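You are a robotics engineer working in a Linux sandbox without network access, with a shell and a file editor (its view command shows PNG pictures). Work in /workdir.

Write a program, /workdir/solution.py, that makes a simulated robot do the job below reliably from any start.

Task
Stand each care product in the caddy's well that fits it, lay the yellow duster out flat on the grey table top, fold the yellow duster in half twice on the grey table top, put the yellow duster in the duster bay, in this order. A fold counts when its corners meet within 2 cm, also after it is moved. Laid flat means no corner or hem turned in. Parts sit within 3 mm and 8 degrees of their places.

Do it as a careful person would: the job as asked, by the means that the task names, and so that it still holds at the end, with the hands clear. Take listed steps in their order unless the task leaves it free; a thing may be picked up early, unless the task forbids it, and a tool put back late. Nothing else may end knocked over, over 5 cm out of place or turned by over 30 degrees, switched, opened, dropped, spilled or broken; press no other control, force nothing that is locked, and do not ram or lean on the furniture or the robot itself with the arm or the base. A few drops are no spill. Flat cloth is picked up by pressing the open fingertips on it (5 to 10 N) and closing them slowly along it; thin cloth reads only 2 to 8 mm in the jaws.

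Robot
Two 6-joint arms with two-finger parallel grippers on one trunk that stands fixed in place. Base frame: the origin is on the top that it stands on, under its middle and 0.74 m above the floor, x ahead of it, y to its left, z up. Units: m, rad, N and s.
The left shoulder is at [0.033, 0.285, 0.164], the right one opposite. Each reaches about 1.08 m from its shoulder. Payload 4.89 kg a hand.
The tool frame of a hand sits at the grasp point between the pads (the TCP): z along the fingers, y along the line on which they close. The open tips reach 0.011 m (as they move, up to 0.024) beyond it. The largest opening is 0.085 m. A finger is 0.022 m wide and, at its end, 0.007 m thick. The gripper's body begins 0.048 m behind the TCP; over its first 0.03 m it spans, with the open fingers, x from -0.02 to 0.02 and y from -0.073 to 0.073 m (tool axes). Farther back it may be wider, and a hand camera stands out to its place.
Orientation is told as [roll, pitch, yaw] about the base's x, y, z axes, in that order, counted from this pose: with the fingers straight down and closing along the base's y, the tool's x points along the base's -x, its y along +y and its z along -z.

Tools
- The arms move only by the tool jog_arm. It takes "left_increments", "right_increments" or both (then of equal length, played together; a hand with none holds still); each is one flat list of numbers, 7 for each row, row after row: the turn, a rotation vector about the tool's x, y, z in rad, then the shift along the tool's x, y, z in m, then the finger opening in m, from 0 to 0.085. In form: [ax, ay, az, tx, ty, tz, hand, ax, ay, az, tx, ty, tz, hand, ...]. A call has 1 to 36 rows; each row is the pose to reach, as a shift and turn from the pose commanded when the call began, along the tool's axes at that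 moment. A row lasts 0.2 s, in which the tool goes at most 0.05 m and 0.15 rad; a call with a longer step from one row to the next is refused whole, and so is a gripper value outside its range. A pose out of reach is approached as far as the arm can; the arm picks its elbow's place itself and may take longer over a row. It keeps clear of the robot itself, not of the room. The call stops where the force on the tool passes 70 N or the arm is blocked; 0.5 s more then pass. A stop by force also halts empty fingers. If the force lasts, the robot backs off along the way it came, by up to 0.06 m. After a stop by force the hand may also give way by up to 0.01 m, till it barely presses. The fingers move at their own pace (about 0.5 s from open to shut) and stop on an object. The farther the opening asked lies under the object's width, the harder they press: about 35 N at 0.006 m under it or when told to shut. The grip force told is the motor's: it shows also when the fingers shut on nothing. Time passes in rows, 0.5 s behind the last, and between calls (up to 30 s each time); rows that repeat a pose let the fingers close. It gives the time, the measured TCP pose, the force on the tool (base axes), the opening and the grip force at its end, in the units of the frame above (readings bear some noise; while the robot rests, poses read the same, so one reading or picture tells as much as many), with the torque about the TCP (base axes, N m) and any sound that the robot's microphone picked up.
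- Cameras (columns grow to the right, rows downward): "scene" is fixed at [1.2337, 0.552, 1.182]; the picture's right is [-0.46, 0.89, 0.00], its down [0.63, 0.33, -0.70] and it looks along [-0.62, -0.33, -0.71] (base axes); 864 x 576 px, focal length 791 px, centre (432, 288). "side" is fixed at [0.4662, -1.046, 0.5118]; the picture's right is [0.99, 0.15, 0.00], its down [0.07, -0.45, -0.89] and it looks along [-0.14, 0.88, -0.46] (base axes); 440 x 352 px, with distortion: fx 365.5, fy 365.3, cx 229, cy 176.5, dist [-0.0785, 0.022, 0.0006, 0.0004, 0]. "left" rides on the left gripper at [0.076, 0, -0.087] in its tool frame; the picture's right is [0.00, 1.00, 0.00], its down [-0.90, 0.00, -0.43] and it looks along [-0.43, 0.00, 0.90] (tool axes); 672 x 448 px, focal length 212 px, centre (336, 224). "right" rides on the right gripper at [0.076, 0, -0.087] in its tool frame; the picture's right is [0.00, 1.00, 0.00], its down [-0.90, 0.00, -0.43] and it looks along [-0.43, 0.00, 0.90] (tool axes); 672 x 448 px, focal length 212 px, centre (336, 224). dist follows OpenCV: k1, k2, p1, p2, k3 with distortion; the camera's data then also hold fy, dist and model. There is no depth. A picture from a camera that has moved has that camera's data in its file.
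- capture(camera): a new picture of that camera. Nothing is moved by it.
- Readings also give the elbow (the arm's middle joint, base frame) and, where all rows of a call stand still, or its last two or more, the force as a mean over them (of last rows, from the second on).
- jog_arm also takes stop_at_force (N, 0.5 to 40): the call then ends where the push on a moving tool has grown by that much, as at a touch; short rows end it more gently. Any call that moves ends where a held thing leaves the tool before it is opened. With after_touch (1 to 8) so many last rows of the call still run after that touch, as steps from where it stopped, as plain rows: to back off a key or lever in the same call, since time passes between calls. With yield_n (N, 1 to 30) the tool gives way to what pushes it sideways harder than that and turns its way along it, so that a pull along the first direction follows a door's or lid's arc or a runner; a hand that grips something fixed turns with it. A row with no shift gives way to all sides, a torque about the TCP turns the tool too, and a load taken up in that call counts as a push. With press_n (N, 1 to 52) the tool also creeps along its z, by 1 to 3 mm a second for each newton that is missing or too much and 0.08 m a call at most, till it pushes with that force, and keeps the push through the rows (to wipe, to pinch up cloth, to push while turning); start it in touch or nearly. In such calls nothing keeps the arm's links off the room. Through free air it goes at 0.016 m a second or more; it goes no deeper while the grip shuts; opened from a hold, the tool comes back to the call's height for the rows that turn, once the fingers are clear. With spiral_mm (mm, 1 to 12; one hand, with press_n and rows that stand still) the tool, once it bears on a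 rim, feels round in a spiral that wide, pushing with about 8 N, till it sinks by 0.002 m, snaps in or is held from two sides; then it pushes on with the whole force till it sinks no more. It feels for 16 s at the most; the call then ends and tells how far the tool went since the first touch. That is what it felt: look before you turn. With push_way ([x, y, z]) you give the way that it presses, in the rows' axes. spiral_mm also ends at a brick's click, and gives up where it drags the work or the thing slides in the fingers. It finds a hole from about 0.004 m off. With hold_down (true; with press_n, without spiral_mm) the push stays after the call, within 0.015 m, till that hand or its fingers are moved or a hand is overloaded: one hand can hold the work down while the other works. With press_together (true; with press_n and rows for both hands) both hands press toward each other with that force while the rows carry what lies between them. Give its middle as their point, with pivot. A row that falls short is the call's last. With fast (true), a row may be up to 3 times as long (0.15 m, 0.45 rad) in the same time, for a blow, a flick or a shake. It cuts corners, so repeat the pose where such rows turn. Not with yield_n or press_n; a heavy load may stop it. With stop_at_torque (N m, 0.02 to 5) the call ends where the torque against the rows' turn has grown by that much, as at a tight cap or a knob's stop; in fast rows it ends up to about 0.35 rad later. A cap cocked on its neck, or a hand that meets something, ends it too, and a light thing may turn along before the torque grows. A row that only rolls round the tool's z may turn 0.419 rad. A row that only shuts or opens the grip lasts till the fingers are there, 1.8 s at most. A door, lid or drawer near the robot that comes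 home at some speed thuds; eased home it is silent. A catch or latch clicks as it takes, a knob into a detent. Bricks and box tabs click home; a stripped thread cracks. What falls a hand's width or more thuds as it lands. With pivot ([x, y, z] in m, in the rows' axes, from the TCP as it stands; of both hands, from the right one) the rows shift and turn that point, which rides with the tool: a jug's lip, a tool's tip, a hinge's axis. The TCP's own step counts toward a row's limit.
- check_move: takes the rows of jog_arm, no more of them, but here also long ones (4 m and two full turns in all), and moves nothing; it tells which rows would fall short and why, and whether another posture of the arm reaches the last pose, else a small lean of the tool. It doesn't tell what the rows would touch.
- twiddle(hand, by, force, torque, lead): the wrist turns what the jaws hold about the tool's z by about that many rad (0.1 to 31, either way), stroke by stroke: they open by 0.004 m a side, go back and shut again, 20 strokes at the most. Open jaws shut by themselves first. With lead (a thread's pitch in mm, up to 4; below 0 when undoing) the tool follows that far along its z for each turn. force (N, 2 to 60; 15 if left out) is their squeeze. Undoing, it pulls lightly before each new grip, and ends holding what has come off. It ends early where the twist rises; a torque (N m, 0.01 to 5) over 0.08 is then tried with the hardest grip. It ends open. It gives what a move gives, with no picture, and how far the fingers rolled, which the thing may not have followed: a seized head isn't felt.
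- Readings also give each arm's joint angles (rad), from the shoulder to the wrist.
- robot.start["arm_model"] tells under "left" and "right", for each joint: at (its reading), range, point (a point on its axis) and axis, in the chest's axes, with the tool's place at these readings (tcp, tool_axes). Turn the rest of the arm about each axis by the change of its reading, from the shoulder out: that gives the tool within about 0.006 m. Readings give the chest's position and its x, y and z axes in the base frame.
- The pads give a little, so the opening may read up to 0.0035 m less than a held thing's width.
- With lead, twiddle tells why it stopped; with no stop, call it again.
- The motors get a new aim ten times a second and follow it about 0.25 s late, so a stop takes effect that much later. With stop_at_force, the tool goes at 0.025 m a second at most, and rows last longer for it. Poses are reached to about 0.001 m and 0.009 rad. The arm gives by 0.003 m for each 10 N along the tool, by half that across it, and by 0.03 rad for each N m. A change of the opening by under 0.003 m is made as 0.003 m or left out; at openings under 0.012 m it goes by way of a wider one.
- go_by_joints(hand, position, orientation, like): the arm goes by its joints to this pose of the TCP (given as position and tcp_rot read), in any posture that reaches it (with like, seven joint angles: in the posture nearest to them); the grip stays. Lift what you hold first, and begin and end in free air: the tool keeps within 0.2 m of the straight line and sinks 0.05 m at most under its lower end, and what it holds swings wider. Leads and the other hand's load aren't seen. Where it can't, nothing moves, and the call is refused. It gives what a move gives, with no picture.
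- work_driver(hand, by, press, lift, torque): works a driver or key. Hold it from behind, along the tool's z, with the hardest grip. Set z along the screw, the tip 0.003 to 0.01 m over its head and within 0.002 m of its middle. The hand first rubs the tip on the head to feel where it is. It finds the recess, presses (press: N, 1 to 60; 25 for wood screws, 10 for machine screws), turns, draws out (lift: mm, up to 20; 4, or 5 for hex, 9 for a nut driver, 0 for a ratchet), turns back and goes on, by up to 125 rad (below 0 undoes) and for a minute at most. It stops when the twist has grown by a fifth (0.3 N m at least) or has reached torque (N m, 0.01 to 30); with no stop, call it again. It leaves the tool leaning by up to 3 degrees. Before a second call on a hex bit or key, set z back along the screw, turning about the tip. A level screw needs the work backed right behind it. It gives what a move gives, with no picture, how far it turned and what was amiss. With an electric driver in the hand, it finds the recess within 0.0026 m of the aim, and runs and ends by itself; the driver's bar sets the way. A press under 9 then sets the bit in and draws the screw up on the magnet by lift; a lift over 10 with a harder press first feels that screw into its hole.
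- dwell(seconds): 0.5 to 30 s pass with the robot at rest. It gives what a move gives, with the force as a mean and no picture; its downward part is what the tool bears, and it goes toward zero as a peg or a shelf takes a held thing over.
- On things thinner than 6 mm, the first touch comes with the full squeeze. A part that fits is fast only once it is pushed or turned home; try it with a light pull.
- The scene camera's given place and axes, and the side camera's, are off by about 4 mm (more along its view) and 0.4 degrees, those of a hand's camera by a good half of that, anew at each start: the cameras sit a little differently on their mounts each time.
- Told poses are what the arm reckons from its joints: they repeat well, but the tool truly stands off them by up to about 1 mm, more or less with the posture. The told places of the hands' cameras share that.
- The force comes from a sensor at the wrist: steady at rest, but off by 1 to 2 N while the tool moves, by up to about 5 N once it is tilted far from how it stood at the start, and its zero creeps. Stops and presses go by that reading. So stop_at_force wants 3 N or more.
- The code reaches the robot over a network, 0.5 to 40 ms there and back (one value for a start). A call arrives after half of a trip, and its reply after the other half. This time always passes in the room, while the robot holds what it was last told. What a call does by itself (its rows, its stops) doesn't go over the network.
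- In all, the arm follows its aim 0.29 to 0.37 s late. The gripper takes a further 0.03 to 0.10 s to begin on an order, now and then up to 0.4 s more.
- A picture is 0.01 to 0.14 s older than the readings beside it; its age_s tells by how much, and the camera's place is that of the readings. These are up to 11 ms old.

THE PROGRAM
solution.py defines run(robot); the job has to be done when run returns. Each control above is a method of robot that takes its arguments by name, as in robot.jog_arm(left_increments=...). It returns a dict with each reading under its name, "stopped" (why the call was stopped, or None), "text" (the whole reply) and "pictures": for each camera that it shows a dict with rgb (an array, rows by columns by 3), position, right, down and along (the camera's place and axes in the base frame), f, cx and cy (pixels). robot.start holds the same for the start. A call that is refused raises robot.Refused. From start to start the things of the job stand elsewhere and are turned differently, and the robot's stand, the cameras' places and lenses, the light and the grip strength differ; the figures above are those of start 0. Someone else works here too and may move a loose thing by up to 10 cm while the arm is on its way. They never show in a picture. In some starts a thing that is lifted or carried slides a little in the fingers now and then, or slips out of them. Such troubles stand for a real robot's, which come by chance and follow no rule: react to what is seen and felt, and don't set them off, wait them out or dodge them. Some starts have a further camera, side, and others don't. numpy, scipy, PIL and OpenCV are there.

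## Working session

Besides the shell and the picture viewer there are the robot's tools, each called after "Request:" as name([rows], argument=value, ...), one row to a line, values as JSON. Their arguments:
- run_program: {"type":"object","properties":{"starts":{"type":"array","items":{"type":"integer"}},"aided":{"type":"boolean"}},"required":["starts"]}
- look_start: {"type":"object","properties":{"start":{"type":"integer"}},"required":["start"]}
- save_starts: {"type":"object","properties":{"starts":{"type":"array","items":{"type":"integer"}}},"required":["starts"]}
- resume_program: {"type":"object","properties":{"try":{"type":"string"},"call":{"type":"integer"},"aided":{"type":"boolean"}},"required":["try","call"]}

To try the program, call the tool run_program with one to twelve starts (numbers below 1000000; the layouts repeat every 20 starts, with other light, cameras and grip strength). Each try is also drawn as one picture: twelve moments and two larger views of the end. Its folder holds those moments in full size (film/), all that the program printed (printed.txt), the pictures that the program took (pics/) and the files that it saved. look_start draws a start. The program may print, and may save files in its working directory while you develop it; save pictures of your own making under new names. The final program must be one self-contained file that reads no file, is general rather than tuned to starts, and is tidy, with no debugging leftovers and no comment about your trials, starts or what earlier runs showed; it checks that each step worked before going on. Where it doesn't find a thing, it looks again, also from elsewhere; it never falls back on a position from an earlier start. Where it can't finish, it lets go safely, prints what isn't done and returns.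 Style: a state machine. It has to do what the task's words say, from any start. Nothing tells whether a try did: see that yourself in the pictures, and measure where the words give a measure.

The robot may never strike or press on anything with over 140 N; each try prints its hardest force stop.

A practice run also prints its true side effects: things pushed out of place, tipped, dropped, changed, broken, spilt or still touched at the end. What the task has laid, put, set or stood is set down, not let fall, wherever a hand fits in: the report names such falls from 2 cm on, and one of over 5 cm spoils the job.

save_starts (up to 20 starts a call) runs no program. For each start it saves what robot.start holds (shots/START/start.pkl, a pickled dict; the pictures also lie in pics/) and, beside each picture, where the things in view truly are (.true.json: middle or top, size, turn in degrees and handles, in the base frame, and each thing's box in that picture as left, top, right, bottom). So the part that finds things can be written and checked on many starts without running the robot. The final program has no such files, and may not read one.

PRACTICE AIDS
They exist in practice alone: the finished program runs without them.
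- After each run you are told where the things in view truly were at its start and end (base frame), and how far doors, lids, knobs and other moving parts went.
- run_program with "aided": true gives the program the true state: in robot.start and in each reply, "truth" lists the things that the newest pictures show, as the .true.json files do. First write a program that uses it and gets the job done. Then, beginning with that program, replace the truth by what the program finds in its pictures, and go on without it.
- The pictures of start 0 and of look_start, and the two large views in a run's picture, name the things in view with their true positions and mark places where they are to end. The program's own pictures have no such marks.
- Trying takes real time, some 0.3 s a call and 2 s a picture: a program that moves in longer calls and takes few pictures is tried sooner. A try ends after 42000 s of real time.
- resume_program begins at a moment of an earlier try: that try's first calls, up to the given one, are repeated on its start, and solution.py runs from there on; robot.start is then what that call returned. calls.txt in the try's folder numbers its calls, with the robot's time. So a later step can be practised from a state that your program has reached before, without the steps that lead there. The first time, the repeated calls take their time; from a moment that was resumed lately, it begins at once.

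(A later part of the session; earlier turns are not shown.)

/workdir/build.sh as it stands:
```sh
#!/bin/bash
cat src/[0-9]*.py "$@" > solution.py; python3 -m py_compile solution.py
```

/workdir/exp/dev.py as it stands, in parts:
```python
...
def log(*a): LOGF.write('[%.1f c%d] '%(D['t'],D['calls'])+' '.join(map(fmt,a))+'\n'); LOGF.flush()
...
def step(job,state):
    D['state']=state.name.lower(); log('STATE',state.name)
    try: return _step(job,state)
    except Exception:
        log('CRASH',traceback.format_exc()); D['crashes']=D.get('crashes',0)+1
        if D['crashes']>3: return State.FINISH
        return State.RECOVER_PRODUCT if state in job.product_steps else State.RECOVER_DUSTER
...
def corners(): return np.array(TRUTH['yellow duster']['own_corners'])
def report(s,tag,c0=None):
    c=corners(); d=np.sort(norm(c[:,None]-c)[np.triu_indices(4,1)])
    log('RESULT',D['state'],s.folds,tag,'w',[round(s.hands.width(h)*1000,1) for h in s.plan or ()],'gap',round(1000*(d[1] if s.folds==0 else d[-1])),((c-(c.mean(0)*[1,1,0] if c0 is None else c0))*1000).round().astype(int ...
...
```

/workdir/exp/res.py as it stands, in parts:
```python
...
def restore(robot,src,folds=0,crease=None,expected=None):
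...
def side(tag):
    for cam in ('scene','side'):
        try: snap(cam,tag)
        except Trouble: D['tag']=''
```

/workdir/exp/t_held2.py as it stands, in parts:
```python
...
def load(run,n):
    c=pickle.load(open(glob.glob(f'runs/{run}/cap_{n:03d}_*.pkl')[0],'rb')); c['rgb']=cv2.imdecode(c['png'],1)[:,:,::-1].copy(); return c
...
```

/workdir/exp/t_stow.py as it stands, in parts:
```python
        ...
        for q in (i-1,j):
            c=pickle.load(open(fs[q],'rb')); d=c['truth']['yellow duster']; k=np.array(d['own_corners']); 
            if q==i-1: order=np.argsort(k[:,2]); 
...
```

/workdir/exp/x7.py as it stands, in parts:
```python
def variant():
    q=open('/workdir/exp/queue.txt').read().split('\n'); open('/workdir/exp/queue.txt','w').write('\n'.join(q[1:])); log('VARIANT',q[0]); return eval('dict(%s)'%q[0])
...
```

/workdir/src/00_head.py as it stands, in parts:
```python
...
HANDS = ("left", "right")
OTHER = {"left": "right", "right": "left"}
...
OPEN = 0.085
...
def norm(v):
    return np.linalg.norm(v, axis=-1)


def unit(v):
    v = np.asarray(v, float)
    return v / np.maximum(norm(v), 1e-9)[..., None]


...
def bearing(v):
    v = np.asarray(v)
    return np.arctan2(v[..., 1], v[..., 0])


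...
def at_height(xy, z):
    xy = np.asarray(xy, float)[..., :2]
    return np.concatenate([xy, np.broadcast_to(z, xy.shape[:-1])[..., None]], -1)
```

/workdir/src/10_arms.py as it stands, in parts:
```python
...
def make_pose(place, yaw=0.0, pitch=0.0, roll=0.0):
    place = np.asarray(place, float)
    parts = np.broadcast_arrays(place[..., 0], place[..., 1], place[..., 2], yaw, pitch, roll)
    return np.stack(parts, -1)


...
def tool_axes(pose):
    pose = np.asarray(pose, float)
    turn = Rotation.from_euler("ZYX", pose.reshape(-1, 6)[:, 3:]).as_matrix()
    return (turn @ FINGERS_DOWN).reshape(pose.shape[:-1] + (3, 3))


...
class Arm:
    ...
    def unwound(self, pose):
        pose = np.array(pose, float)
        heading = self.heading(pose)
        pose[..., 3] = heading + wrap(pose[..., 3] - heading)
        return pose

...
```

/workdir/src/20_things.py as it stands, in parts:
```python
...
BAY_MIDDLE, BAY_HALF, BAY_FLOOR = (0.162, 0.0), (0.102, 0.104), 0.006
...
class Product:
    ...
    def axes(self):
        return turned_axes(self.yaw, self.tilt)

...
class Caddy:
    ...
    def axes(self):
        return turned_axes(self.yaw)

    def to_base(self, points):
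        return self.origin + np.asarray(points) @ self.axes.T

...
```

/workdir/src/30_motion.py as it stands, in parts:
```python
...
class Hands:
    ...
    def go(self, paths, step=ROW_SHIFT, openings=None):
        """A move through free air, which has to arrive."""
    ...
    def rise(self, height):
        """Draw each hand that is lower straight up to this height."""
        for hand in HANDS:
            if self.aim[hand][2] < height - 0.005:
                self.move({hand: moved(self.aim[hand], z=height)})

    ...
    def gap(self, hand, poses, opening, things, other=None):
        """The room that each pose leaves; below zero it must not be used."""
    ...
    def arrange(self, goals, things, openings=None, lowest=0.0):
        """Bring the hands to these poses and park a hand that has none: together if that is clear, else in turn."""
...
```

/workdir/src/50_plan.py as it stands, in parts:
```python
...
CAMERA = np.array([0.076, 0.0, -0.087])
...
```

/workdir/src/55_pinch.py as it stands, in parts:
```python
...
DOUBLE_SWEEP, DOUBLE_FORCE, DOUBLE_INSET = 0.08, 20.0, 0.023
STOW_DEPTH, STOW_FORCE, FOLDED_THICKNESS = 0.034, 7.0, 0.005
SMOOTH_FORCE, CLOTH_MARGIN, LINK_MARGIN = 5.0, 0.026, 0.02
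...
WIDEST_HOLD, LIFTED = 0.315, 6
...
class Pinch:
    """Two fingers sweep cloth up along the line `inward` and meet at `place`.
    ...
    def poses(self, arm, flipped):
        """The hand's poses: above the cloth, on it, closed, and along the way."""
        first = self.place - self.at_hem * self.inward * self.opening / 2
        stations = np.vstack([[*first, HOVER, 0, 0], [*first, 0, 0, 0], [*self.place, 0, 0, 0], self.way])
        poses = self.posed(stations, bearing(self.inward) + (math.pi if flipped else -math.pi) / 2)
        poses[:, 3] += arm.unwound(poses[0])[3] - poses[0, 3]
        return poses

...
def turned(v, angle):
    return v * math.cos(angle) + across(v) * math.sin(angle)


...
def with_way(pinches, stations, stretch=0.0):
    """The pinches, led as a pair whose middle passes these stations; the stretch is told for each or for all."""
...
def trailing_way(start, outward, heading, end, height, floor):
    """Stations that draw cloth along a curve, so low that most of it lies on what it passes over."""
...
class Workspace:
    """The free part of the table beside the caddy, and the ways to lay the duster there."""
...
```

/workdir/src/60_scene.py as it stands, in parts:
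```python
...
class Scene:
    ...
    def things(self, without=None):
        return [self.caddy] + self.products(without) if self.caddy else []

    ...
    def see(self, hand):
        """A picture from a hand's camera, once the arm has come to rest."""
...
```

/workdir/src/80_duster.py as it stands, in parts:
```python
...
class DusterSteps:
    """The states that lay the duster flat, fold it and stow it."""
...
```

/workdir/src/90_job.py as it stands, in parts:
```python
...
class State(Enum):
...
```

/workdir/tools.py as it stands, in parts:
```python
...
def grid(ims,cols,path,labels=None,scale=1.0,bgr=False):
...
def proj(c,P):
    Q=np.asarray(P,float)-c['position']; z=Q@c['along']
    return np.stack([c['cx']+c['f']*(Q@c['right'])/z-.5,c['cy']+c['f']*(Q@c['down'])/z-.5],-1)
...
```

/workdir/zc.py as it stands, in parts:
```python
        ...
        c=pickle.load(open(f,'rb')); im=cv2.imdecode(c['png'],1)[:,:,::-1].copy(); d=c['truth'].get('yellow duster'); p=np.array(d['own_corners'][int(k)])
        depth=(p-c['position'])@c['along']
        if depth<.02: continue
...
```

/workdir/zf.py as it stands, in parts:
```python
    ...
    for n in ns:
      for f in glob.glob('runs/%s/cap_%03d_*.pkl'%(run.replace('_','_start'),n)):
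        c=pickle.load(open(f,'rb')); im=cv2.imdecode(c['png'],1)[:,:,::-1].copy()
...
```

```bash
cd /workdir; cat > zq.py <<'E'
"""zq.py cols mmperpx size run:caps ... : zoom on the four true corners, plain and with stretched contrast"""
import sys,glob,tools,cv2,numpy as np,pickle
ims=[];lab=[];res=float(sys.argv[2])/1000;S=int(sys.argv[3])
for spec in sys.argv[4:]:
    run,rng=spec.split(':'); ns=[n for r in rng.split(',') for n in range(int(r.split('-')[0]),int(r.split('-')[-1])+1)]
    for n in ns:
      for f in glob.glob('runs/%s/cap_%03d_*.pkl'%(run.replace('_','_start'),n)):
        c=pickle.load(open(f,'rb')); im=cv2.imdecode(c['png'],1)[:,:,::-1].copy(); d=c['truth'].get('yellow duster'); P=np.array(d['own_corners']); p=P.mean(0)
        depth=(p-c['position'])@c['along']
        if depth<.02: continue
        m=tools.proj(c,p); s=depth/c['f']/res
        if not(0<m[0]<im.shape[1] and 0<m[1]<im.shape[0]): continue
        A=np.array([[s,0,S/2-s*m[0]],[0,s,S/2-s*m[1]]]); im=cv2.warpAffine(im,A,(S,S),flags=cv2.INTER_CUBIC)
        g=im[...,:2].astype(float).mean(-1); y=(g-im[...,2])>.35*g; lo,hi=np.percentile(g[y],(8,99.5)) if y.sum()>50 else (0,255)
        e=np.repeat((np.clip((g-lo)/(hi-lo),0,1)*255).astype('u1')[...,None],3,-1).copy()
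        for k in np.argsort(P[:,2]):
            q=A@[*tools.proj(c,P[k]),1]; cv2.circle(e,tuple(int(v) for v in q),2,[(255,0,0),(0,200,0),(0,80,255),(255,0,255)][list(np.argsort(P[:,2])).index(k)],-1)
        ims+=[im,e]; lab+=['%s#%d %s d%.0f'%(run,n,c['tag'][-7:],depth*1000),'gap %.0f'%(1000*np.linalg.norm(P[:,None]-P,axis=-1).max())]
tools.grid(ims,int(sys.argv[1]),'v/g.png',lab,1)
E
python3 zq.py 4 0.35 330 034_4:1-6
```

```text
(no output)
```

View /workdir/v/g.png

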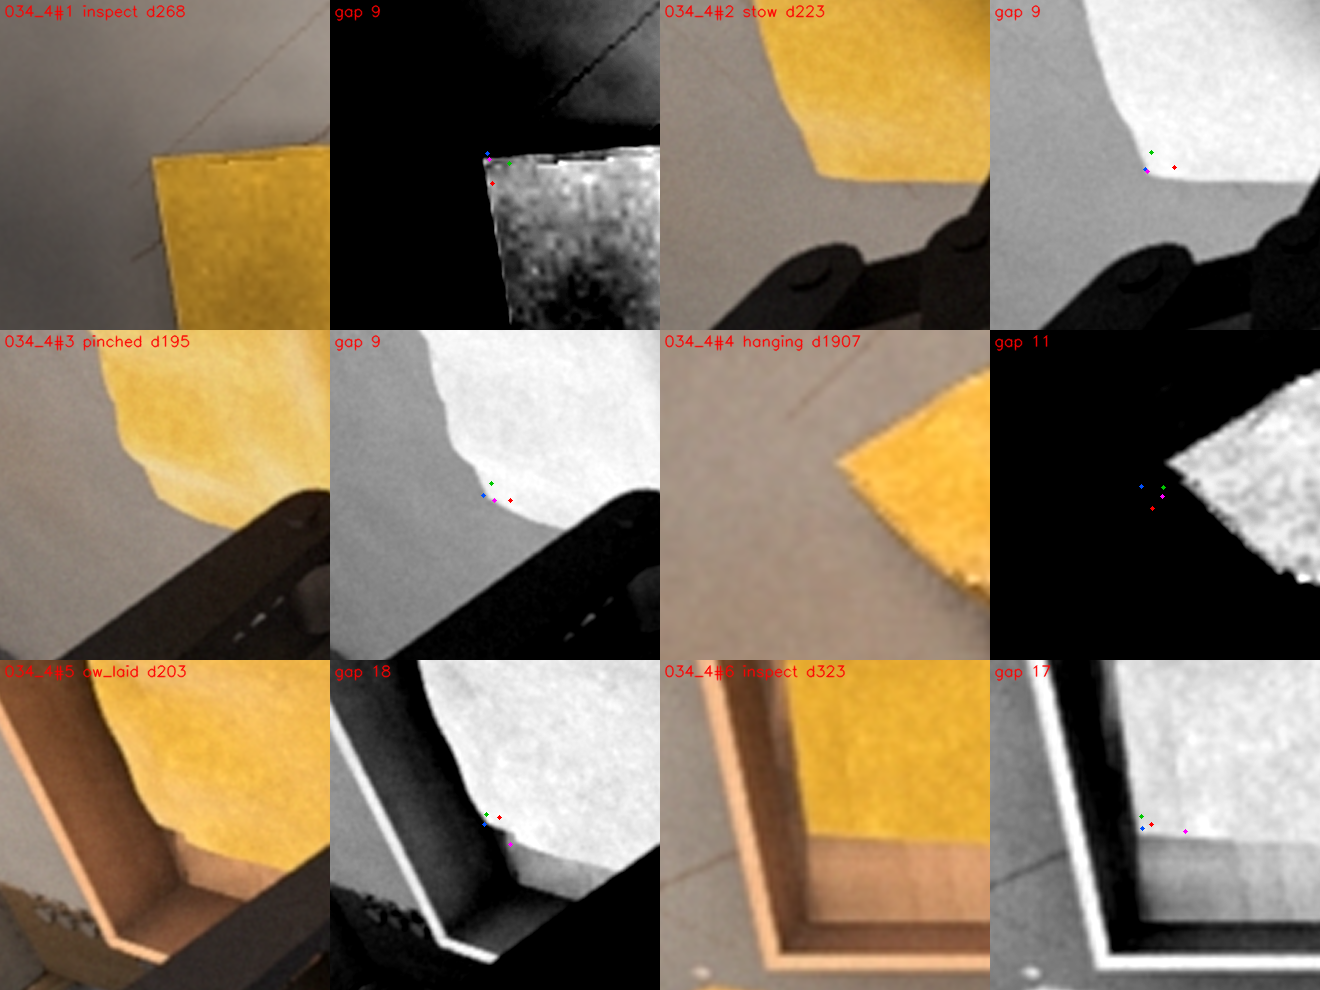

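```bash
cd /workdir; cat src/10_arms.py; sed -n 1,140p src/20_things.py
```

```text
# ---------------------------------------------------------------- the arms

UPPER_ARM, FOREARM, WRIST_LINK, TOOL_LENGTH = 0.425, 0.392, 0.1, 0.242
SHOULDER_SIDE, FOREARM_SIDE, WRIST_SIDE = 0.138, 0.007, 0.134
WRIST_TURN = 2.95
FINGERS_DOWN = np.diag([-1.0, 1.0, -1.0])
MAST = [((0.0, 0.0, 0.03), (-0.02, 0.0, 0.09), 3, 0.048),
        ((-0.02, 0.0, 0.10), (-0.24, 0.0, 1.0), 24, 0.030)]


def make_pose(place, yaw=0.0, pitch=0.0, roll=0.0):
    place = np.asarray(place, float)
    parts = np.broadcast_arrays(place[..., 0], place[..., 1], place[..., 2], yaw, pitch, roll)
    return np.stack(parts, -1)


def moved(pose, shift=(0.0, 0.0, 0.0), z=None):
    pose = np.array(pose, float)
    pose[..., :len(shift)] += shift
    if z is not None:
        pose[..., 2] = z
    return pose


def tool_axes(pose):
    pose = np.asarray(pose, float)
    turn = Rotation.from_euler("ZYX", pose.reshape(-1, 6)[:, 3:]).as_matrix()
    return (turn @ FINGERS_DOWN).reshape(pose.shape[:-1] + (3, 3))


def tip_length(opening):
    """How far the fingertips reach beyond the grasp point."""
    return math.sqrt(0.0571 ** 2 - (opening / 2 - 0.0049) ** 2) - 0.0325


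def strung(links):
    """Balls (centres, radii) along links given as (start, end, count, radius)."""
    centres = [np.linspace(a, b, n, axis=-2) for a, b, n, _ in links]
    radii = [np.full(n, r) for _, _, n, r in links]
    return np.concatenate(centres, -2), np.concatenate(radii)


def joined(*balls):
    return np.concatenate([c for c, _ in balls], -2), np.concatenate([r for _, r in balls])


def ball_gap(a, b):
    """The least distance between two sets of balls."""
    (p, r), (q, s) = a, b
    square = dot(p, p)[..., None] + dot(q, q)[..., None, :] - 2 * p @ np.swapaxes(q, -1, -2)
    return (np.sqrt(np.maximum(square, 0)) - r[:, None] - s).min((-1, -2))


def carried(balls, pose):
    """Balls given in the tool frame, with the tool at this pose."""
    return pose[..., None, :3] + balls[0] @ np.swapaxes(tool_axes(pose), -1, -2), balls[1]


def bottom(balls):
    return (balls[0][..., 2] - balls[1]).min(-1)


def finger_balls(opening):
    """Both fingers with their links, in the tool frame."""
    half, tip = opening / 2, tip_length(opening)
    knuckle = (0.055 + 0.008 * opening / OPEN, -0.063 - 0.024 * opening / OPEN)
    links = []
    for x, y in itertools.product((-1, 1), repeat=2):
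        pad, joint = y * (half + 0.0035), (0.007 * x, y * (half + 0.024), tip - 0.051)
        links += [((0.007 * x, pad, tip - 0.004), (0.007 * x, pad, tip - 0.034), 4, 0.005),
                  ((0.007 * x, y * (half + 0.010), tip - 0.040), joint, 2, 0.009),
                  (joint, (0.007 * x, y * knuckle[0], knuckle[1]), 3, 0.011),
                  ((0.013 * x, y * (half + 0.008), tip - 0.046), (0.013 * x, y * 0.014, -0.075), 3, 0.008)]
    return strung(links)


PALM = strung([((0, -0.028, -0.068), (0, 0.028, -0.068), 3, 0.021),
               ((0, 0, -0.105), (0, 0, -0.20), 4, 0.042),
               ((-0.046, -0.01, -0.092), (-0.046, 0.01, -0.092), 2, 0.022),
               ((0.055, 0, -0.108), (0.080, 0, -0.094), 2, 0.020)])


class Arm:
    """Closed-form kinematics of one arm, elbow up, for one pose or many."""

    def __init__(self, start, hand):
        self.foot = np.add(start["chest position"], start["arm_model"][hand]["point"][0])
        self.inward = -1.0 if hand == "left" else 1.0

    def heading(self, pose):
        wrist = pose[..., :3] - TOOL_LENGTH * tool_axes(pose)[..., 2] - self.foot
        side = np.arcsin(WRIST_SIDE / np.maximum(norm(wrist[..., :2]), WRIST_SIDE))
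        return bearing(wrist) - self.inward * side

    def unwound(self, pose):
        pose = np.array(pose, float)
        heading = self.heading(pose)
        pose[..., 3] = heading + wrap(pose[..., 3] - heading)
        return pose

    def body(self, pose, opening):
        """The arm's parts as balls, and the slack (m) left to its reach and joints."""
        pose = np.asarray(pose, float)
        axes, heading = tool_axes(pose), self.heading(pose)
        fingers = axes[..., 2]
        ahead = at_height(direction(heading), 0.0)
        side = self.inward * np.cross(UP, ahead)
        link = unit(np.cross(fingers, self.inward * side))
        wrist = pose[..., :3] - TOOL_LENGTH * fingers
        bend = wrist - WRIST_LINK * link
        out, high = dot(bend - self.foot, ahead), bend[..., 2] - self.foot[2]
        span = np.hypot(out, high)
        cosine = (UPPER_ARM ** 2 + span ** 2 - FOREARM ** 2) / (2 * UPPER_ARM * np.maximum(span, 1e-3))
        lean = np.arctan2(out, high) - np.arccos(np.clip(cosine, -1, 1))
        foot = np.broadcast_to(self.foot, ahead.shape)
        elbow = foot + UPPER_ARM * (np.sin(lean)[..., None] * ahead + np.cos(lean)[..., None] * UP)
        end = bend - (WRIST_SIDE - FOREARM_SIDE) * side
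        slack = np.minimum.reduce([
            UPPER_ARM + FOREARM - 0.006 - span, span - 0.14, 0.2 * (lean + 1.55),
            norm((wrist - self.foot)[..., :2]) - WRIST_SIDE - 0.015,
            0.2 * (WRIST_TURN - np.abs(pose[..., 3] - heading))])
        return {
            "slack": slack,
            "fingers": carried(finger_balls(opening), pose),
            "palm": carried(PALM, pose),
            "wrist": strung([(wrist, wrist - 0.02 * fingers, 2, 0.046),
                             (wrist, bend - 0.02 * link, 4, 0.044),
                             (bend, end - 0.02 * side, 4, 0.044)]),
            "forearm": strung([(end, elbow + FOREARM_SIDE * side, 10, 0.047)]),
            "trunk": strung([(foot - 0.15 * UP, foot - 0.11 * UP, 2, 0.076),
                             (foot - 0.06 * UP, foot + 0.02 * UP, 3, 0.064),
                             (foot, foot + 0.165 * side, 5, 0.064),
                             (foot + SHOULDER_SIDE * side, elbow + SHOULDER_SIDE * side, 11, 0.056),
                             (elbow, elbow + 0.165 * side, 4, 0.064)]),
        }


def whole(body):
    return joined(*(body[part] for part in ("fingers", "palm", "wrist", "forearm", "trunk")))


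def own_gap(body):
    """The room that an arm keeps from its limits, from itself, from the mast and from the table."""
    hand = joined(body["fingers"], body["palm"])
    return np.minimum.reduce([body["slack"] + 0.02, ball_gap(joined(hand, body["wrist"]), body["trunk"]),
                              ball_gap(hand, body["forearm"]), ball_gap(whole(body), strung(MAST)),
                              bottom(body["fingers"]) + 0.04, bottom(joined(body["palm"], body["wrist"])) + 0.005])


# ---------------------------------------------------------------- the things


@dataclass
class Wire:
    """Points on a solid's edges, each with its tangent and the normals of the two faces there.

    An edge that is not sharp shows only where it is part of the silhouette.
    """
    points: np.ndarray
    tangents: np.ndarray
    faces: np.ndarray
    sharp: np.ndarray

    @classmethod
    def of(cls, pieces):
        pieces = [np.broadcast_arrays(*(np.asarray(part, float) for part in piece)) for piece in pieces]
        points, tangents, first, second, sharp = map(np.concatenate, zip(*pieces))
        return cls(points, tangents, np.array([first, second]), sharp[:, 0] > 0)

    def shown(self, eyes):
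        first, second = (eyes @ faces.T > dot(faces, self.points) for faces in self.faces)
        return (first != second) | (first & self.sharp)


def line(a, b, first, second, sharp=True, step=0.004):
    """A straight piece of a wire."""
    a, b = np.asarray(a, float), np.asarray(b, float)
    count = max(1, round(norm(b - a) / step))
    return a + (np.arange(count)[:, None] + 0.5) / count * (b - a), (b - a) / count, first, second, sharp


def ring(middle, radius, square, first, second, sharp=True, step=0.004):
    """A round or square piece of a wire; its two faces are given as (outward, upward)."""
    count = 4 * max(3, round(radius * math.pi / 2 / step))
    share = (np.arange(count) + 0.5) / count
    out = at_height(direction((np.floor(4 * share) / 4 if square else share) * 2 * math.pi), 0.0)
    along = np.cross(UP, out)
    points = middle + radius * (out + square * along * (8 * share[:, None] % 2 - 1))
    tangents = along * radius * (8 if square else 2 * math.pi) / count
    return points, tangents, first[0] * out + first[1] * UP, second[0] * out + second[1] * UP, sharp


@dataclass(frozen=True)
class Kind:
    """A product. Its profile lists (height, radius, colour from there on) in mm from the foot up."""
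    name: str
    grip_height: float
    well: tuple
    well_radius: float
    profile: tuple
    square: bool = False

    @cached_property
    def outline(self):
        return np.array([row[:2] for row in self.profile]) / 1000

    @property
    def height(self):
        return self.outline[-1, 0]

    @property
    def radius(self):
        return self.outline[:, 1].max()

    @property
    def width(self):
        return 2 * float(np.interp(self.grip_height, *self.outline.T))

    @cached_property
    def faces(self):
        """The normals (outward, upward) of the bottom, of each band and of the top."""
        rise, widening = unit(np.diff(self.outline, axis=0)).T
        return np.vstack([(0, -1), np.column_stack([rise, -widening]), (0, 1)])

    @cached_property
    def wire(self):
        colours = [row[2] for row in self.profile]
        pieces = []
        for i, (height, radius) in enumerate(self.outline):
            sharp = i + 1 == len(colours) or (i > 0 and colours[i] != colours[i - 1])
            pieces.append(ring(height * UP, radius, self.square, *self.faces[i:i + 2], sharp))
        half = math.pi / (4 if self.square else 20)
        for (low, r0), (top, r1), (out, up) in zip(self.outline, self.outline[1:], self.faces[1:]):
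            for angle in np.arange(half, 2 * math.pi, 2 * half) if top - low > 0.004 else ():
                spoke = direction(angle) * (math.sqrt(2) if self.square else 1.0)
                sides = [at_height(out * direction(angle + turn), up) for turn in (-half, half)]
                pieces.append(line(at_height(r0 * spoke, low), at_height(r1 * spoke, top), *sides, False, 0.007))
        return Wire.of(pieces)

    @cached_property
    def skin(self):
        """Patches of the surface: places, normals scaled by their share of their colour, colour numbers."""
        rows = []
        edges = np.vstack([self.outline, (self.height, 0.0)])
        for a, b, face, (_, _, colour) in zip(edges, edges[1:], self.faces[1:], self.profile):
            count = round(norm(b - a) / 0.012 + 0.2)
            for share, angle in itertools.product((np.arange(count) + 0.5) / max(count, 1), range(8)):
                height, radius = a + share * (b - a)
                out = direction(math.pi / 2 * (angle // 2) if self.square else math.pi / 4 * angle)
                area = norm(b - a) / count * radius
                rows.append([*radius * out, height, *area * face[0] * out, area * face[1], list(COLOURS).index(colour)])
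        points, normals, colours = np.split(np.array(rows), [3, 6], 1)
        colours = colours[:, 0].astype(int)
        return points, normals / np.bincount(colours, norm(normals))[colours, None], colours


# Middle and spread of log(red / green), log(blue / green) and log(green), with the table's grey as white.
COLOURS = {
    "gold": ((0.2, -0.6, 0.0), (0.13, 0.25, 0.7)),
    "sage": ((-0.11, -0.03, -0.45), (0.06, 0.09, 0.5)),
    "steel": ((0.0, 0.02, 0.0), (0.08, 0.08, 0.8)),
    "amber": ((0.33, -0.52, -0.4), (0.1, 0.16, 0.65)),
    "blue": ((-0.22, 0.44, -0.7), (0.2, 0.2, 0.8)),
    "white": ((0.0, 0.0, 0.1), (0.07, 0.07, 0.55)),
    "red": ((0.95, -0.05, -1.05), (0.33, 0.16, 0.6)),
    "brown": ((0.45, -0.5, -0.95), (0.17, 0.33, 0.5)),
    "black": ((0.04, 0.0, -1.1), (0.1, 0.1, 0.6)),
    "beech": ((0.19, -0.3, -0.4), (0.08, 0.11, 0.5)),
    "bristle": ((0.07, -0.19, 0.0), (0.08, 0.09, 0.7)),
}
KINDS = (
    Kind("beeswax tin", 0.038, (0.023, 0.0), 0.0285,
         ((0, 26.5, "gold"), (1, 27.7, "gold"), (40.5, 28.1, "gold"), (43, 26.3, "gold"))),
    Kind("paint pot", 0.047, (-0.026, 0.077), 0.024,
         ((0, 21.2, "sage"), (2.5, 23, "sage"), (51, 23.2, "steel"), (59, 23.3, "steel"))),
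    Kind("filler stick", 0.047, (0.033, 0.074), 0.0096,
         ((0, 7.9, "amber"), (1, 8.9, "amber"), (59, 8.9, "amber"), (60, 7.9, "amber")), square=True),
    Kind("scratch pen", 0.060, (-0.038, 0.020), 0.009,
         ((0, 7, "blue"), (1.5, 8.2, "blue"), (73, 8.3, "blue"), (75, 7, "blue"))),
    Kind("glue bottle", 0.046, (0.031, -0.0738), 0.0155,
         ((0, 13.8, "white"), (1.8, 15.1, "white"), (54.5, 15.1, "white"), (63, 7.8, "red"),
          (72, 7.7, "red"), (88, 2.8, "red"))),
    Kind("oil bottle", 0.064, (-0.029, -0.0798), 0.0195,
         ((0, 17.3, "brown"), (1.5, 18.7, "brown"), (74.5, 18.8, "brown"), (88.4, 12, "black"),
          (102, 12.2, "black"), (105, 11.5, "black"))),
    Kind("wax brush", 0.068, (-0.037, -0.025), 0.0115,
         ((0, 9.6, "beech"), (1, 10.9, "beech"), (59, 11.2, "steel"), (77.5, 11.5, "bristle"),
          (98, 12.3, "bristle"), (106, 9, "bristle"))),
)
```

```bash
cd /workdir; python3 - <<'E'
import re
s=open('src/55_pinch.py').read()
s=s.replace("STOW_DEPTH, STOW_FORCE, FOLDED_THICKNESS = 0.034, 7.0, 0.005","STOW_DEPTH, STOW_FORCE, FOLDED_THICKNESS = 0.048, 18.0, 0.0065")
open('src/55_pinch.py','w').write(s)
E
cat > exp/x8.py <<'E'
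def closeups(tag,views):
    H=JOB.hands; c=corners().mean(0); mid=np.array(TRUTH['yellow duster']['centre'][:2]); out0=unit(c[:2]-mid); things=JOB.scene.things()
    for twist,away,high,pitch in views:
        out=turned(out0,twist)
        for hand in HANDS:
            pose=make_pose([0,0,0],bearing(-out),pitch); pose[:3]=at_height(c[:2]+away*out,high)-tool_axes(pose)@CAMERA; pose=H.arm[hand].unwound(pose)
            g=H.gap(hand,pose[None],OPEN,things,H.parked[OTHER[hand]])[0]; log('closeup',hand,pose,g)
            if g>0:
                try: H.arrange({hand:pose},things); D['tag']=tag; JOB.scene.see(hand); D['tag']=''; break
                except Trouble as t: log('trouble',t)
    H.rise(.14)
def stows(self, point, inward):
    pinch = Pinch(point + STOW_DEPTH * inward, inward, STOW_DEPTH + 0.008, step=FOLDED_THICKNESS, force=STOW_FORCE)
    heading = self.caddy.axes[:2, 1]; mid=self.caddy.to_base((*BAY_MIDDLE, 0))[:2]
    tail=np.array(V['tail']); h=tail[0,1]
    way = trailing_way(pinch.place, -inward, heading, mid+tail[0,0]*heading, h, 1.0)
    way[:4,2]=0.02,0.05,min(h,.09),min(h,.14)
    for bow in (1,.66,0):
        rest=[[*mid+s*heading,z,way[-1,3],b*bow] for s,z,b in tail[1:]]
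        yield 10*(1-bow), with_way([pinch], np.vstack([way,rest]))
def lay(s,lacking):
    (h,(p,poses)),=s.plan.items(); n=len(V['tail'])
    for part in (poses[LIFTED:-n+1],)+tuple(poses[k:k+1 or None] for k in range(-n+1,0)):
        s.hands.go({h:part},V.get('speed',.028)); side('way'); report(s,'way')
def run(robot):
    global V
    V=variant(); globals().update({k:v for k,v in V.items() if k.isupper()})
    if 'tail' in V: Workspace.stows=stows; DusterSteps.lay=lay
    restore(robot,'016_start4',2,(1,0),np.array([.37,0.])); s=JOB.duster
    st=JOB.step(State.INSPECT)
    if V.get('look'): closeups('table',[(0,.07,.09,-.35),(0,.10,.06,-.75),(0,.0,.12,0)])
    st=JOB.step(State.STOW); JOB.step(st)
    if V.get('look'): closeups('bay',[(0,.05,.11,-.35),(0,.0,.13,0),(3.14,.12,.075,-.7)])
E
cat > exp/queue.txt <<'E'
look=1,tail=[(-.10,.19,0),(-.085,.15,0),(-.04,.115,0),(.02,.06,.2),(.058,.013,.45)]
tail=[(-.07,.125,0),(-.01,.12,0),(.03,.075,.2),(.058,.013,.45)]
E
./build.sh exp/dev.py exp/res.py exp/x8.py; grep -n "BAY_\|WALL_TOP" src/20_things.py | head
```

```text
142:BAY_MIDDLE, BAY_HALF, BAY_FLOOR = (0.162, 0.0), (0.102, 0.104), 0.006
143:WALL, WALL_TOP = 0.006, 0.0345
190:    (back, side), front = BLOCK_HALF, BAY_MIDDLE[0] + BAY_HALF[0]
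196:    for z, flat, inset in ((WALL_TOP, UP, 0.0), (0.0, -UP, 0.0), (WALL_TOP, UP, WALL)):
223:        bay = box_distance(np.abs(x - BAY_MIDDLE[0]) - BAY_HALF[0], np.abs(y) - BAY_HALF[1])
224:        return np.minimum(block, box_distance(np.abs(bay - WALL / 2) - WALL / 2, z - WALL_TOP))
229:        front = BAY_MIDDLE[0] + BAY_HALF[0] + WALL
```

Request:
resume_program(try="031_start4", call=268, aided=true)

```text
start 4: the program crashed; ended at 474 s after 0 calls; force stops 0; side effects: none; picture: runs/035_start4/film.png
truly, at the start (base frame, m): oak oil bottle middle [0.12, -0.176, 0.053], turned -69.0 degrees; touch-up paint pot middle [0.313, -0.306, 0.03], turned 118.0 degrees; wax brush middle [0.2, -0.114, 0.053], turned 82.0 degrees; scratch pen middle [0.252, -0.201, 0.038], turned 115.0 degrees; beeswax tin middle [0.453, -0.138, 0.022], turned -169.0 degrees; glue bottle middle [0.37, -0.071, 0.044], turned 171.0 degrees; wax filler stick middle [0.487, -0.249, 0.03], turned 126.0 degrees; yellow duster middle [0.343, 0.08, 0.019], its own corners [[0.348, -0.016, 0.001], [0.301, 0.112, 0.004], [0.386, 0.199, 0.001], [0.392, 0.011, 0.001]], 28% lying open; grey table top top [0.25, 0.1, 0.0], turned 90.0 degrees; duster bay top [0.442, 0.43, 0.006], turned 90.0 degrees; oak caddy middle [0.385, 0.43, 0.017], turned 90.0 degrees
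truly, at the end (base frame, m): oak oil bottle middle [0.251, 0.35, 0.059], turned -68.0 degrees; touch-up paint pot middle [0.254, 0.507, 0.036], turned 88.0 degrees; wax brush middle [0.243, 0.404, 0.059], turned 172.0 degrees; scratch pen middle [0.243, 0.449, 0.044], turned 85.0 degrees; beeswax tin middle [0.301, 0.43, 0.028], turned -168.0 degrees; glue bottle middle [0.311, 0.356, 0.05], turned 169.0 degrees; wax filler stick middle [0.312, 0.504, 0.036], turned 90.0 degrees; yellow duster middle [0.362, -0.005, 0.005], its own corners [[0.285, -0.086, 0.003], [0.288, -0.079, 0.002], [0.294, -0.086, 0.001], [0.287, -0.085, 0.005]], 26% lying open; grey table top top [0.25, 0.1, 0.0], turned 90.0 degrees; duster bay top [0.442, 0.43, 0.006], turned 90.0 degrees; oak caddy middle [0.385, 0.43, 0.017], turned 90.0 degrees
Traceback (most recent call last):
  File "solution.py", line 2482, in run
    V=variant(); globals().update({k:v for k,v in V.items() if k.isupper()})
      ^^^^^^^
NameError: name 'variant' is not defined
```

Request:
resume_program(try="031_start4", call=268, aided=true)

```text
start 4: the program crashed; ended at 474 s after 0 calls; force stops 0; side effects: none; picture: runs/036_start4/film.png
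truly, at the start (base frame, m): oak oil bottle middle [0.12, -0.176, 0.053], turned -69.0 degrees; touch-up paint pot middle [0.313, -0.306, 0.03], turned 118.0 degrees; wax brush middle [0.2, -0.114, 0.053], turned 82.0 degrees; scratch pen middle [0.252, -0.201, 0.038], turned 115.0 degrees; beeswax tin middle [0.453, -0.138, 0.022], turned -169.0 degrees; glue bottle middle [0.37, -0.071, 0.044], turned 171.0 degrees; wax filler stick middle [0.487, -0.249, 0.03], turned 126.0 degrees; yellow duster middle [0.343, 0.08, 0.019], its own corners [[0.348, -0.016, 0.001], [0.301, 0.112, 0.004], [0.386, 0.199, 0.001], [0.392, 0.011, 0.001]], 28% lying open; grey table top top [0.25, 0.1, 0.0], turned 90.0 degrees; duster bay top [0.442, 0.43, 0.006], turned 90.0 degrees; oak caddy middle [0.385, 0.43, 0.017], turned 90.0 degrees
truly, at the end (base frame, m): oak oil bottle middle [0.251, 0.35, 0.059], turned -68.0 degrees; touch-up paint pot middle [0.254, 0.507, 0.036], turned 88.0 degrees; wax brush middle [0.243, 0.404, 0.059], turned 172.0 degrees; scratch pen middle [0.243, 0.449, 0.044], turned 85.0 degrees; beeswax tin middle [0.301, 0.43, 0.028], turned -168.0 degrees; glue bottle middle [0.311, 0.356, 0.05], turned 169.0 degrees; wax filler stick middle [0.312, 0.504, 0.036], turned 90.0 degrees; yellow duster middle [0.362, -0.005, 0.005], its own corners [[0.285, -0.086, 0.003], [0.288, -0.079, 0.002], [0.294, -0.086, 0.001], [0.287, -0.085, 0.005]], 26% lying open; grey table top top [0.25, 0.1, 0.0], turned 90.0 degrees; duster bay top [0.442, 0.43, 0.006], turned 90.0 degrees; oak caddy middle [0.385, 0.43, 0.017], turned 90.0 degrees
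Traceback (most recent call last):
  File "solution.py", line 2482, in run
    V=variant(); globals().update({k:v for k,v in V.items() if k.isupper()})
      ^^^^^^^
NameError: name 'variant' is not defined
```

```bash
cd /workdir; for r in 035 036; do echo == $r; grep -h -E "VARIANT|RESULT|FOLDED|closeup|trouble|CRASH|PRINT" runs/${r}_start4/log.txt | cut -c1-220; ls runs/${r}_start4 | grep cap_ | tr '\n' ' '; done
```

```text
== 035
== 036
```

```bash
cd /workdir; head -2 exp/x6.py >> exp/res.py; ./build.sh exp/dev.py exp/res.py exp/x8.py; tail -8 exp/res.py; cat exp/queue.txt
```

```text
        state=JOB.step(state)
    return state
def side(tag):
    for cam in ('scene','side'):
        try: snap(cam,tag)
        except Trouble: D['tag']=''
def variant():
    q=open('/workdir/exp/queue.txt').read().split('\n'); open('/workdir/exp/queue.txt','w').write('\n'.join(q[1:])); log('VARIANT',q[0]); return eval('dict(%s)'%q[0])
look=1,tail=[(-.10,.19,0),(-.085,.15,0),(-.04,.115,0),(.02,.06,.2),(.058,.013,.45)]
tail=[(-.07,.125,0),(-.01,.12,0),(.03,.075,.2),(.058,.013,.45)]
```

Request:
resume_program(try="031_start4", call=268, aided=true)

```text
start 4: the program ran to its end; ended at 542 s after 43 calls; force stops 0; side effects: none; picture: runs/037_start4/film.png
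truly, at the start (base frame, m): oak oil bottle middle [0.12, -0.176, 0.053], turned -69.0 degrees; touch-up paint pot middle [0.313, -0.306, 0.03], turned 118.0 degrees; wax brush middle [0.2, -0.114, 0.053], turned 82.0 degrees; scratch pen middle [0.252, -0.201, 0.038], turned 115.0 degrees; beeswax tin middle [0.453, -0.138, 0.022], turned -169.0 degrees; glue bottle middle [0.37, -0.071, 0.044], turned 171.0 degrees; wax filler stick middle [0.487, -0.249, 0.03], turned 126.0 degrees; yellow duster middle [0.343, 0.08, 0.019], its own corners [[0.348, -0.016, 0.001], [0.301, 0.112, 0.004], [0.386, 0.199, 0.001], [0.392, 0.011, 0.001]], 28% lying open; grey table top top [0.25, 0.1, 0.0], turned 90.0 degrees; duster bay top [0.442, 0.43, 0.006], turned 90.0 degrees; oak caddy middle [0.385, 0.43, 0.017], turned 90.0 degrees
truly, at the end (base frame, m): oak oil bottle middle [0.251, 0.35, 0.059], turned -68.0 degrees; wax brush middle [0.243, 0.404, 0.059], turned 172.0 degrees; scratch pen middle [0.243, 0.449, 0.044], turned 85.0 degrees; beeswax tin middle [0.301, 0.43, 0.028], turned -168.0 degrees; glue bottle middle [0.311, 0.356, 0.05], turned 169.0 degrees; yellow duster middle [0.43, 0.388, 0.02], its own corners [[0.409, 0.253, 0.001], [0.397, 0.262, 0.001], [0.515, 0.381, 0.017], [0.491, 0.357, 0.038]], 28% lying open; grey table top top [0.25, 0.1, 0.0], turned 90.0 degrees; duster bay top [0.442, 0.43, 0.006], turned 90.0 degrees; oak caddy middle [0.385, 0.43, 0.017], turned 90.0 degrees
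The fold is not true, so the duster is opened again.
```

Request:
resume_program(try="031_start4", call=268, aided=true)

```text
start 4: the program ran to its end; ended at 503 s after 24 calls; force stops 0; side effects: none; picture: runs/038_start4/film.png
truly, at the start (base frame, m): oak oil bottle middle [0.12, -0.176, 0.053], turned -69.0 degrees; touch-up paint pot middle [0.313, -0.306, 0.03], turned 118.0 degrees; wax brush middle [0.2, -0.114, 0.053], turned 82.0 degrees; scratch pen middle [0.252, -0.201, 0.038], turned 115.0 degrees; beeswax tin middle [0.453, -0.138, 0.022], turned -169.0 degrees; glue bottle middle [0.37, -0.071, 0.044], turned 171.0 degrees; wax filler stick middle [0.487, -0.249, 0.03], turned 126.0 degrees; yellow duster middle [0.343, 0.08, 0.019], its own corners [[0.348, -0.016, 0.001], [0.301, 0.112, 0.004], [0.386, 0.199, 0.001], [0.392, 0.011, 0.001]], 28% lying open; grey table top top [0.25, 0.1, 0.0], turned 90.0 degrees; duster bay top [0.442, 0.43, 0.006], turned 90.0 degrees; oak caddy middle [0.385, 0.43, 0.017], turned 90.0 degrees
truly, at the end (base frame, m): oak oil bottle middle [0.251, 0.35, 0.059], turned -68.0 degrees; touch-up paint pot middle [0.254, 0.507, 0.036], turned 88.0 degrees; wax brush middle [0.243, 0.404, 0.059], turned 172.0 degrees; scratch pen middle [0.243, 0.449, 0.044], turned 85.0 degrees; beeswax tin middle [0.301, 0.43, 0.028], turned -168.0 degrees; glue bottle middle [0.311, 0.356, 0.05], turned 169.0 degrees; wax filler stick middle [0.312, 0.504, 0.036], turned 90.0 degrees; yellow duster middle [0.431, 0.433, 0.012], its own corners [[0.508, 0.346, 0.009], [0.503, 0.351, 0.008], [0.51, 0.363, 0.007], [0.512, 0.375, 0.013]], 25% lying open; grey table top top [0.25, 0.1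, 0.0], turned 90.0 degrees; duster bay top [0.442, 0.43, 0.006], turned 90.0 degrees; oak caddy middle [0.385, 0.43, 0.017], turned 90.0 degrees
```

```bash
cd /workdir; for r in 037 038; do echo == $r; grep -h -E "VARIANT|RESULT|FOLDED|closeup|trouble|CRASH|PRINT" runs/${r}_start4/log.txt | cut -c1-220; ls runs/${r}_start4 | grep cap_ | tr '\n' ' '; done
```

```text
== 037
[0.0 c0] VARIANT look=1,tail=[(-.10,.19,0),(-.085,.15,0),(-.04,.115,0),(.02,.06,.2),(.058,.013,.45)]
[475.2 c2] FOLDED? 2 True gap 9 [[-3.5, -2.0, 0.25], [-0.5, 5.0, -0.75], [5.5, -2.0, -1.75], [-1.5, -1.0, 2.25]]
[475.2 c2] closeup left [0.3098, -0.0611, 0.0343, 0.8214, -0.35, 0.0] 0.0489
[480.2 c4] closeup left [0.2987, -0.0731, 0.0481, 0.8214, -0.75, 0.0] -0.0191
[480.2 c4] closeup right [0.2987, -0.0731, 0.0481, 0.8214, -0.75, 0.0] 0.0137
[489.8 c7] closeup left [0.3403, -0.0284, 0.033, 0.8214, 0.0, 0.0] 0.0495
[511.2 c16] RESULT stow 2 pinched w [10.9] gap 10 [[-4, 0, 0], [-3, 0, 0], [-3, 0, 0], [2, 1, 0]]
[518.4 c20] RESULT stow 2 way w [9.2] gap 116 [[-21, -40, 1], [-33, -32, 3], [33, 57, 35], [20, 14, 55]]
[519.5 c23] RESULT stow 2 way w [9.2] gap 143 [[-23, -53, 1], [-35, -44, 2], [31, 79, 7], [27, 20, 17]]
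[520.9 c26] RESULT stow 2 way w [9.2] gap 151 [[-24, -55, 1], [-35, -46, 3], [31, 85, 7], [28, 15, 21]]
[522.3 c29] RESULT stow 2 way w [9.2] gap 166 [[-35, -61, 1], [-42, -52, 1], [42, 86, 9], [33, 28, 46]]
[523.6 c32] RESULT stow 2 way w [9.2] gap 169 [[-45, -60, 1], [-54, -52, 1], [60, 71, 18], [38, 40, 41]]
[528.7 c36] FOLDED? 2 False gap 168 [[-43.5, -60.75, -13.25], [-55.5, -51.75, -13.25], [61.5, 68.25, 2.75], [37.5, 44.25, 23.75]]
[528.7 c36] PRINT The fold is not true, so the duster is opened again.
[528.7 c36] closeup left [0.4382, 0.3616, 0.0543, 1.8735, -0.35, 0.0] 0.017
[533.0 c38] closeup left [0.4308, 0.3853, 0.043, 1.8735, 0.0, 0.0] 0.035
[534.6 c40] closeup left [0.4518, 0.3183, 0.0574, -1.2697, -0.7, 0.0] 0.0106
cap_001_inspect.pkl cap_002_inspect_table.pkl cap_003_inspect_table.pkl cap_004_inspect_table.pkl cap_005_stow.pkl cap_006_stow_pinched.pkl cap_007_stow_way.pkl cap_008_stow_way.pkl cap_009_stow_way.pkl cap_010_stow_way.pkl cap_011_stow_way.pkl cap_012_stow_way.pkl cap_013_stow_way.pkl cap_014_stow_way.pkl cap_015_stow_way.pkl cap_016_stow_way.pkl cap_017_inspect.pkl cap_018_inspect_bay.pkl cap_019_inspect_bay.pkl cap_020_inspect_bay.pkl == 038
[0.0 c0] VARIANT tail=[(-.07,.125,0),(-.01,.12,0),(.03,.075,.2),(.058,.013,.45)]
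[475.2 c2] FOLDED? 2 True gap 9 [[-3.5, -2.0, 0.25], [-0.5, 5.0, -0.75], [5.5, -2.0, -1.75], [-1.5, -1.0, 2.25]]
[485.4 c7] RESULT stow 2 pinched w [10.9] gap 10 [[-3, 0, 0], [-2, 0, 0], [-2, 0, 0], [3, 2, 0]]
[494.2 c11] RESULT stow 2 way w [10.4] gap 24 [[0, -10, 1], [-6, -4, 1], [2, 2, 1], [4, 12, 10]]
[495.6 c14] RESULT stow 2 way w [10.4] gap 28 [[1, -13, 9], [-4, -8, 8], [2, 4, 7], [3, 15, 10]]
[496.9 c17] RESULT stow 2 way w [10.4] gap 29 [[1, -13, 9], [-4, -8, 8], [2, 4, 7], [3, 16, 13]]
[498.3 c20] RESULT stow 2 way w [10.0] gap 30 [[0, -13, 8], [-5, -8, 8], [2, 4, 7], [4, 16, 13]]
[503.1 c24] FOLDED? 2 False gap 30 [[-0.25, -12.75, -0.25], [-5.25, -7.75, -1.25], [1.75, 4.25, -2.25], [3.75, 16.25, 3.75]]
cap_001_inspect.pkl cap_002_stow.pkl cap_003_stow_pinched.pkl cap_004_stow_way.pkl cap_005_stow_way.pkl cap_006_stow_way.pkl cap_007_stow_way.pkl cap_008_stow_way.pkl cap_009_stow_way.pkl cap_010_stow_way.pkl cap_011_stow_way.pkl cap_012_inspect.pkl 
```

```bash
cd /workdir; python3 zq.py 4 0.25 330 037_4:2-4; cp v/g.png v/h.png; cat > zs.py <<'E'
"""zs.py cols scale run:caps : fixed cameras, zoom on the duster"""
import sys,glob,tools,cv2,numpy as np,pickle
ims=[];lab=[];res=float(sys.argv[2])/1000
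for spec in sys.argv[3:]:
    run,rng=spec.split(':'); ns=[n for r in rng.split(',') for n in range(int(r.split('-')[0]),int(r.split('-')[-1])+1)]
    for n in ns:
      for f in glob.glob('runs/%s/cap_%03d_*.pkl'%(run.replace('_','_start'),n)):
        c=pickle.load(open(f,'rb')); im=cv2.imdecode(c['png'],1)[:,:,::-1].copy(); p=np.array(c['truth']['yellow duster']['centre'])
        depth=(p-c['position'])@c['along']; m=tools.proj(c,p); s=depth/c['f']/res
        A=np.array([[s,0,160-s*m[0]],[0,s,160-s*m[1]]]); ims.append(cv2.warpAffine(im,A,(320,300),flags=cv2.INTER_CUBIC)); lab.append('%s#%d %s'%(run,n,c['tag']))
tools.grid(ims,int(sys.argv[1]),'v/g.png',lab,1)
E
python3 zs.py 4 1.0 037_4:7-10 038_4:4-12
```

```text
(no output)
```

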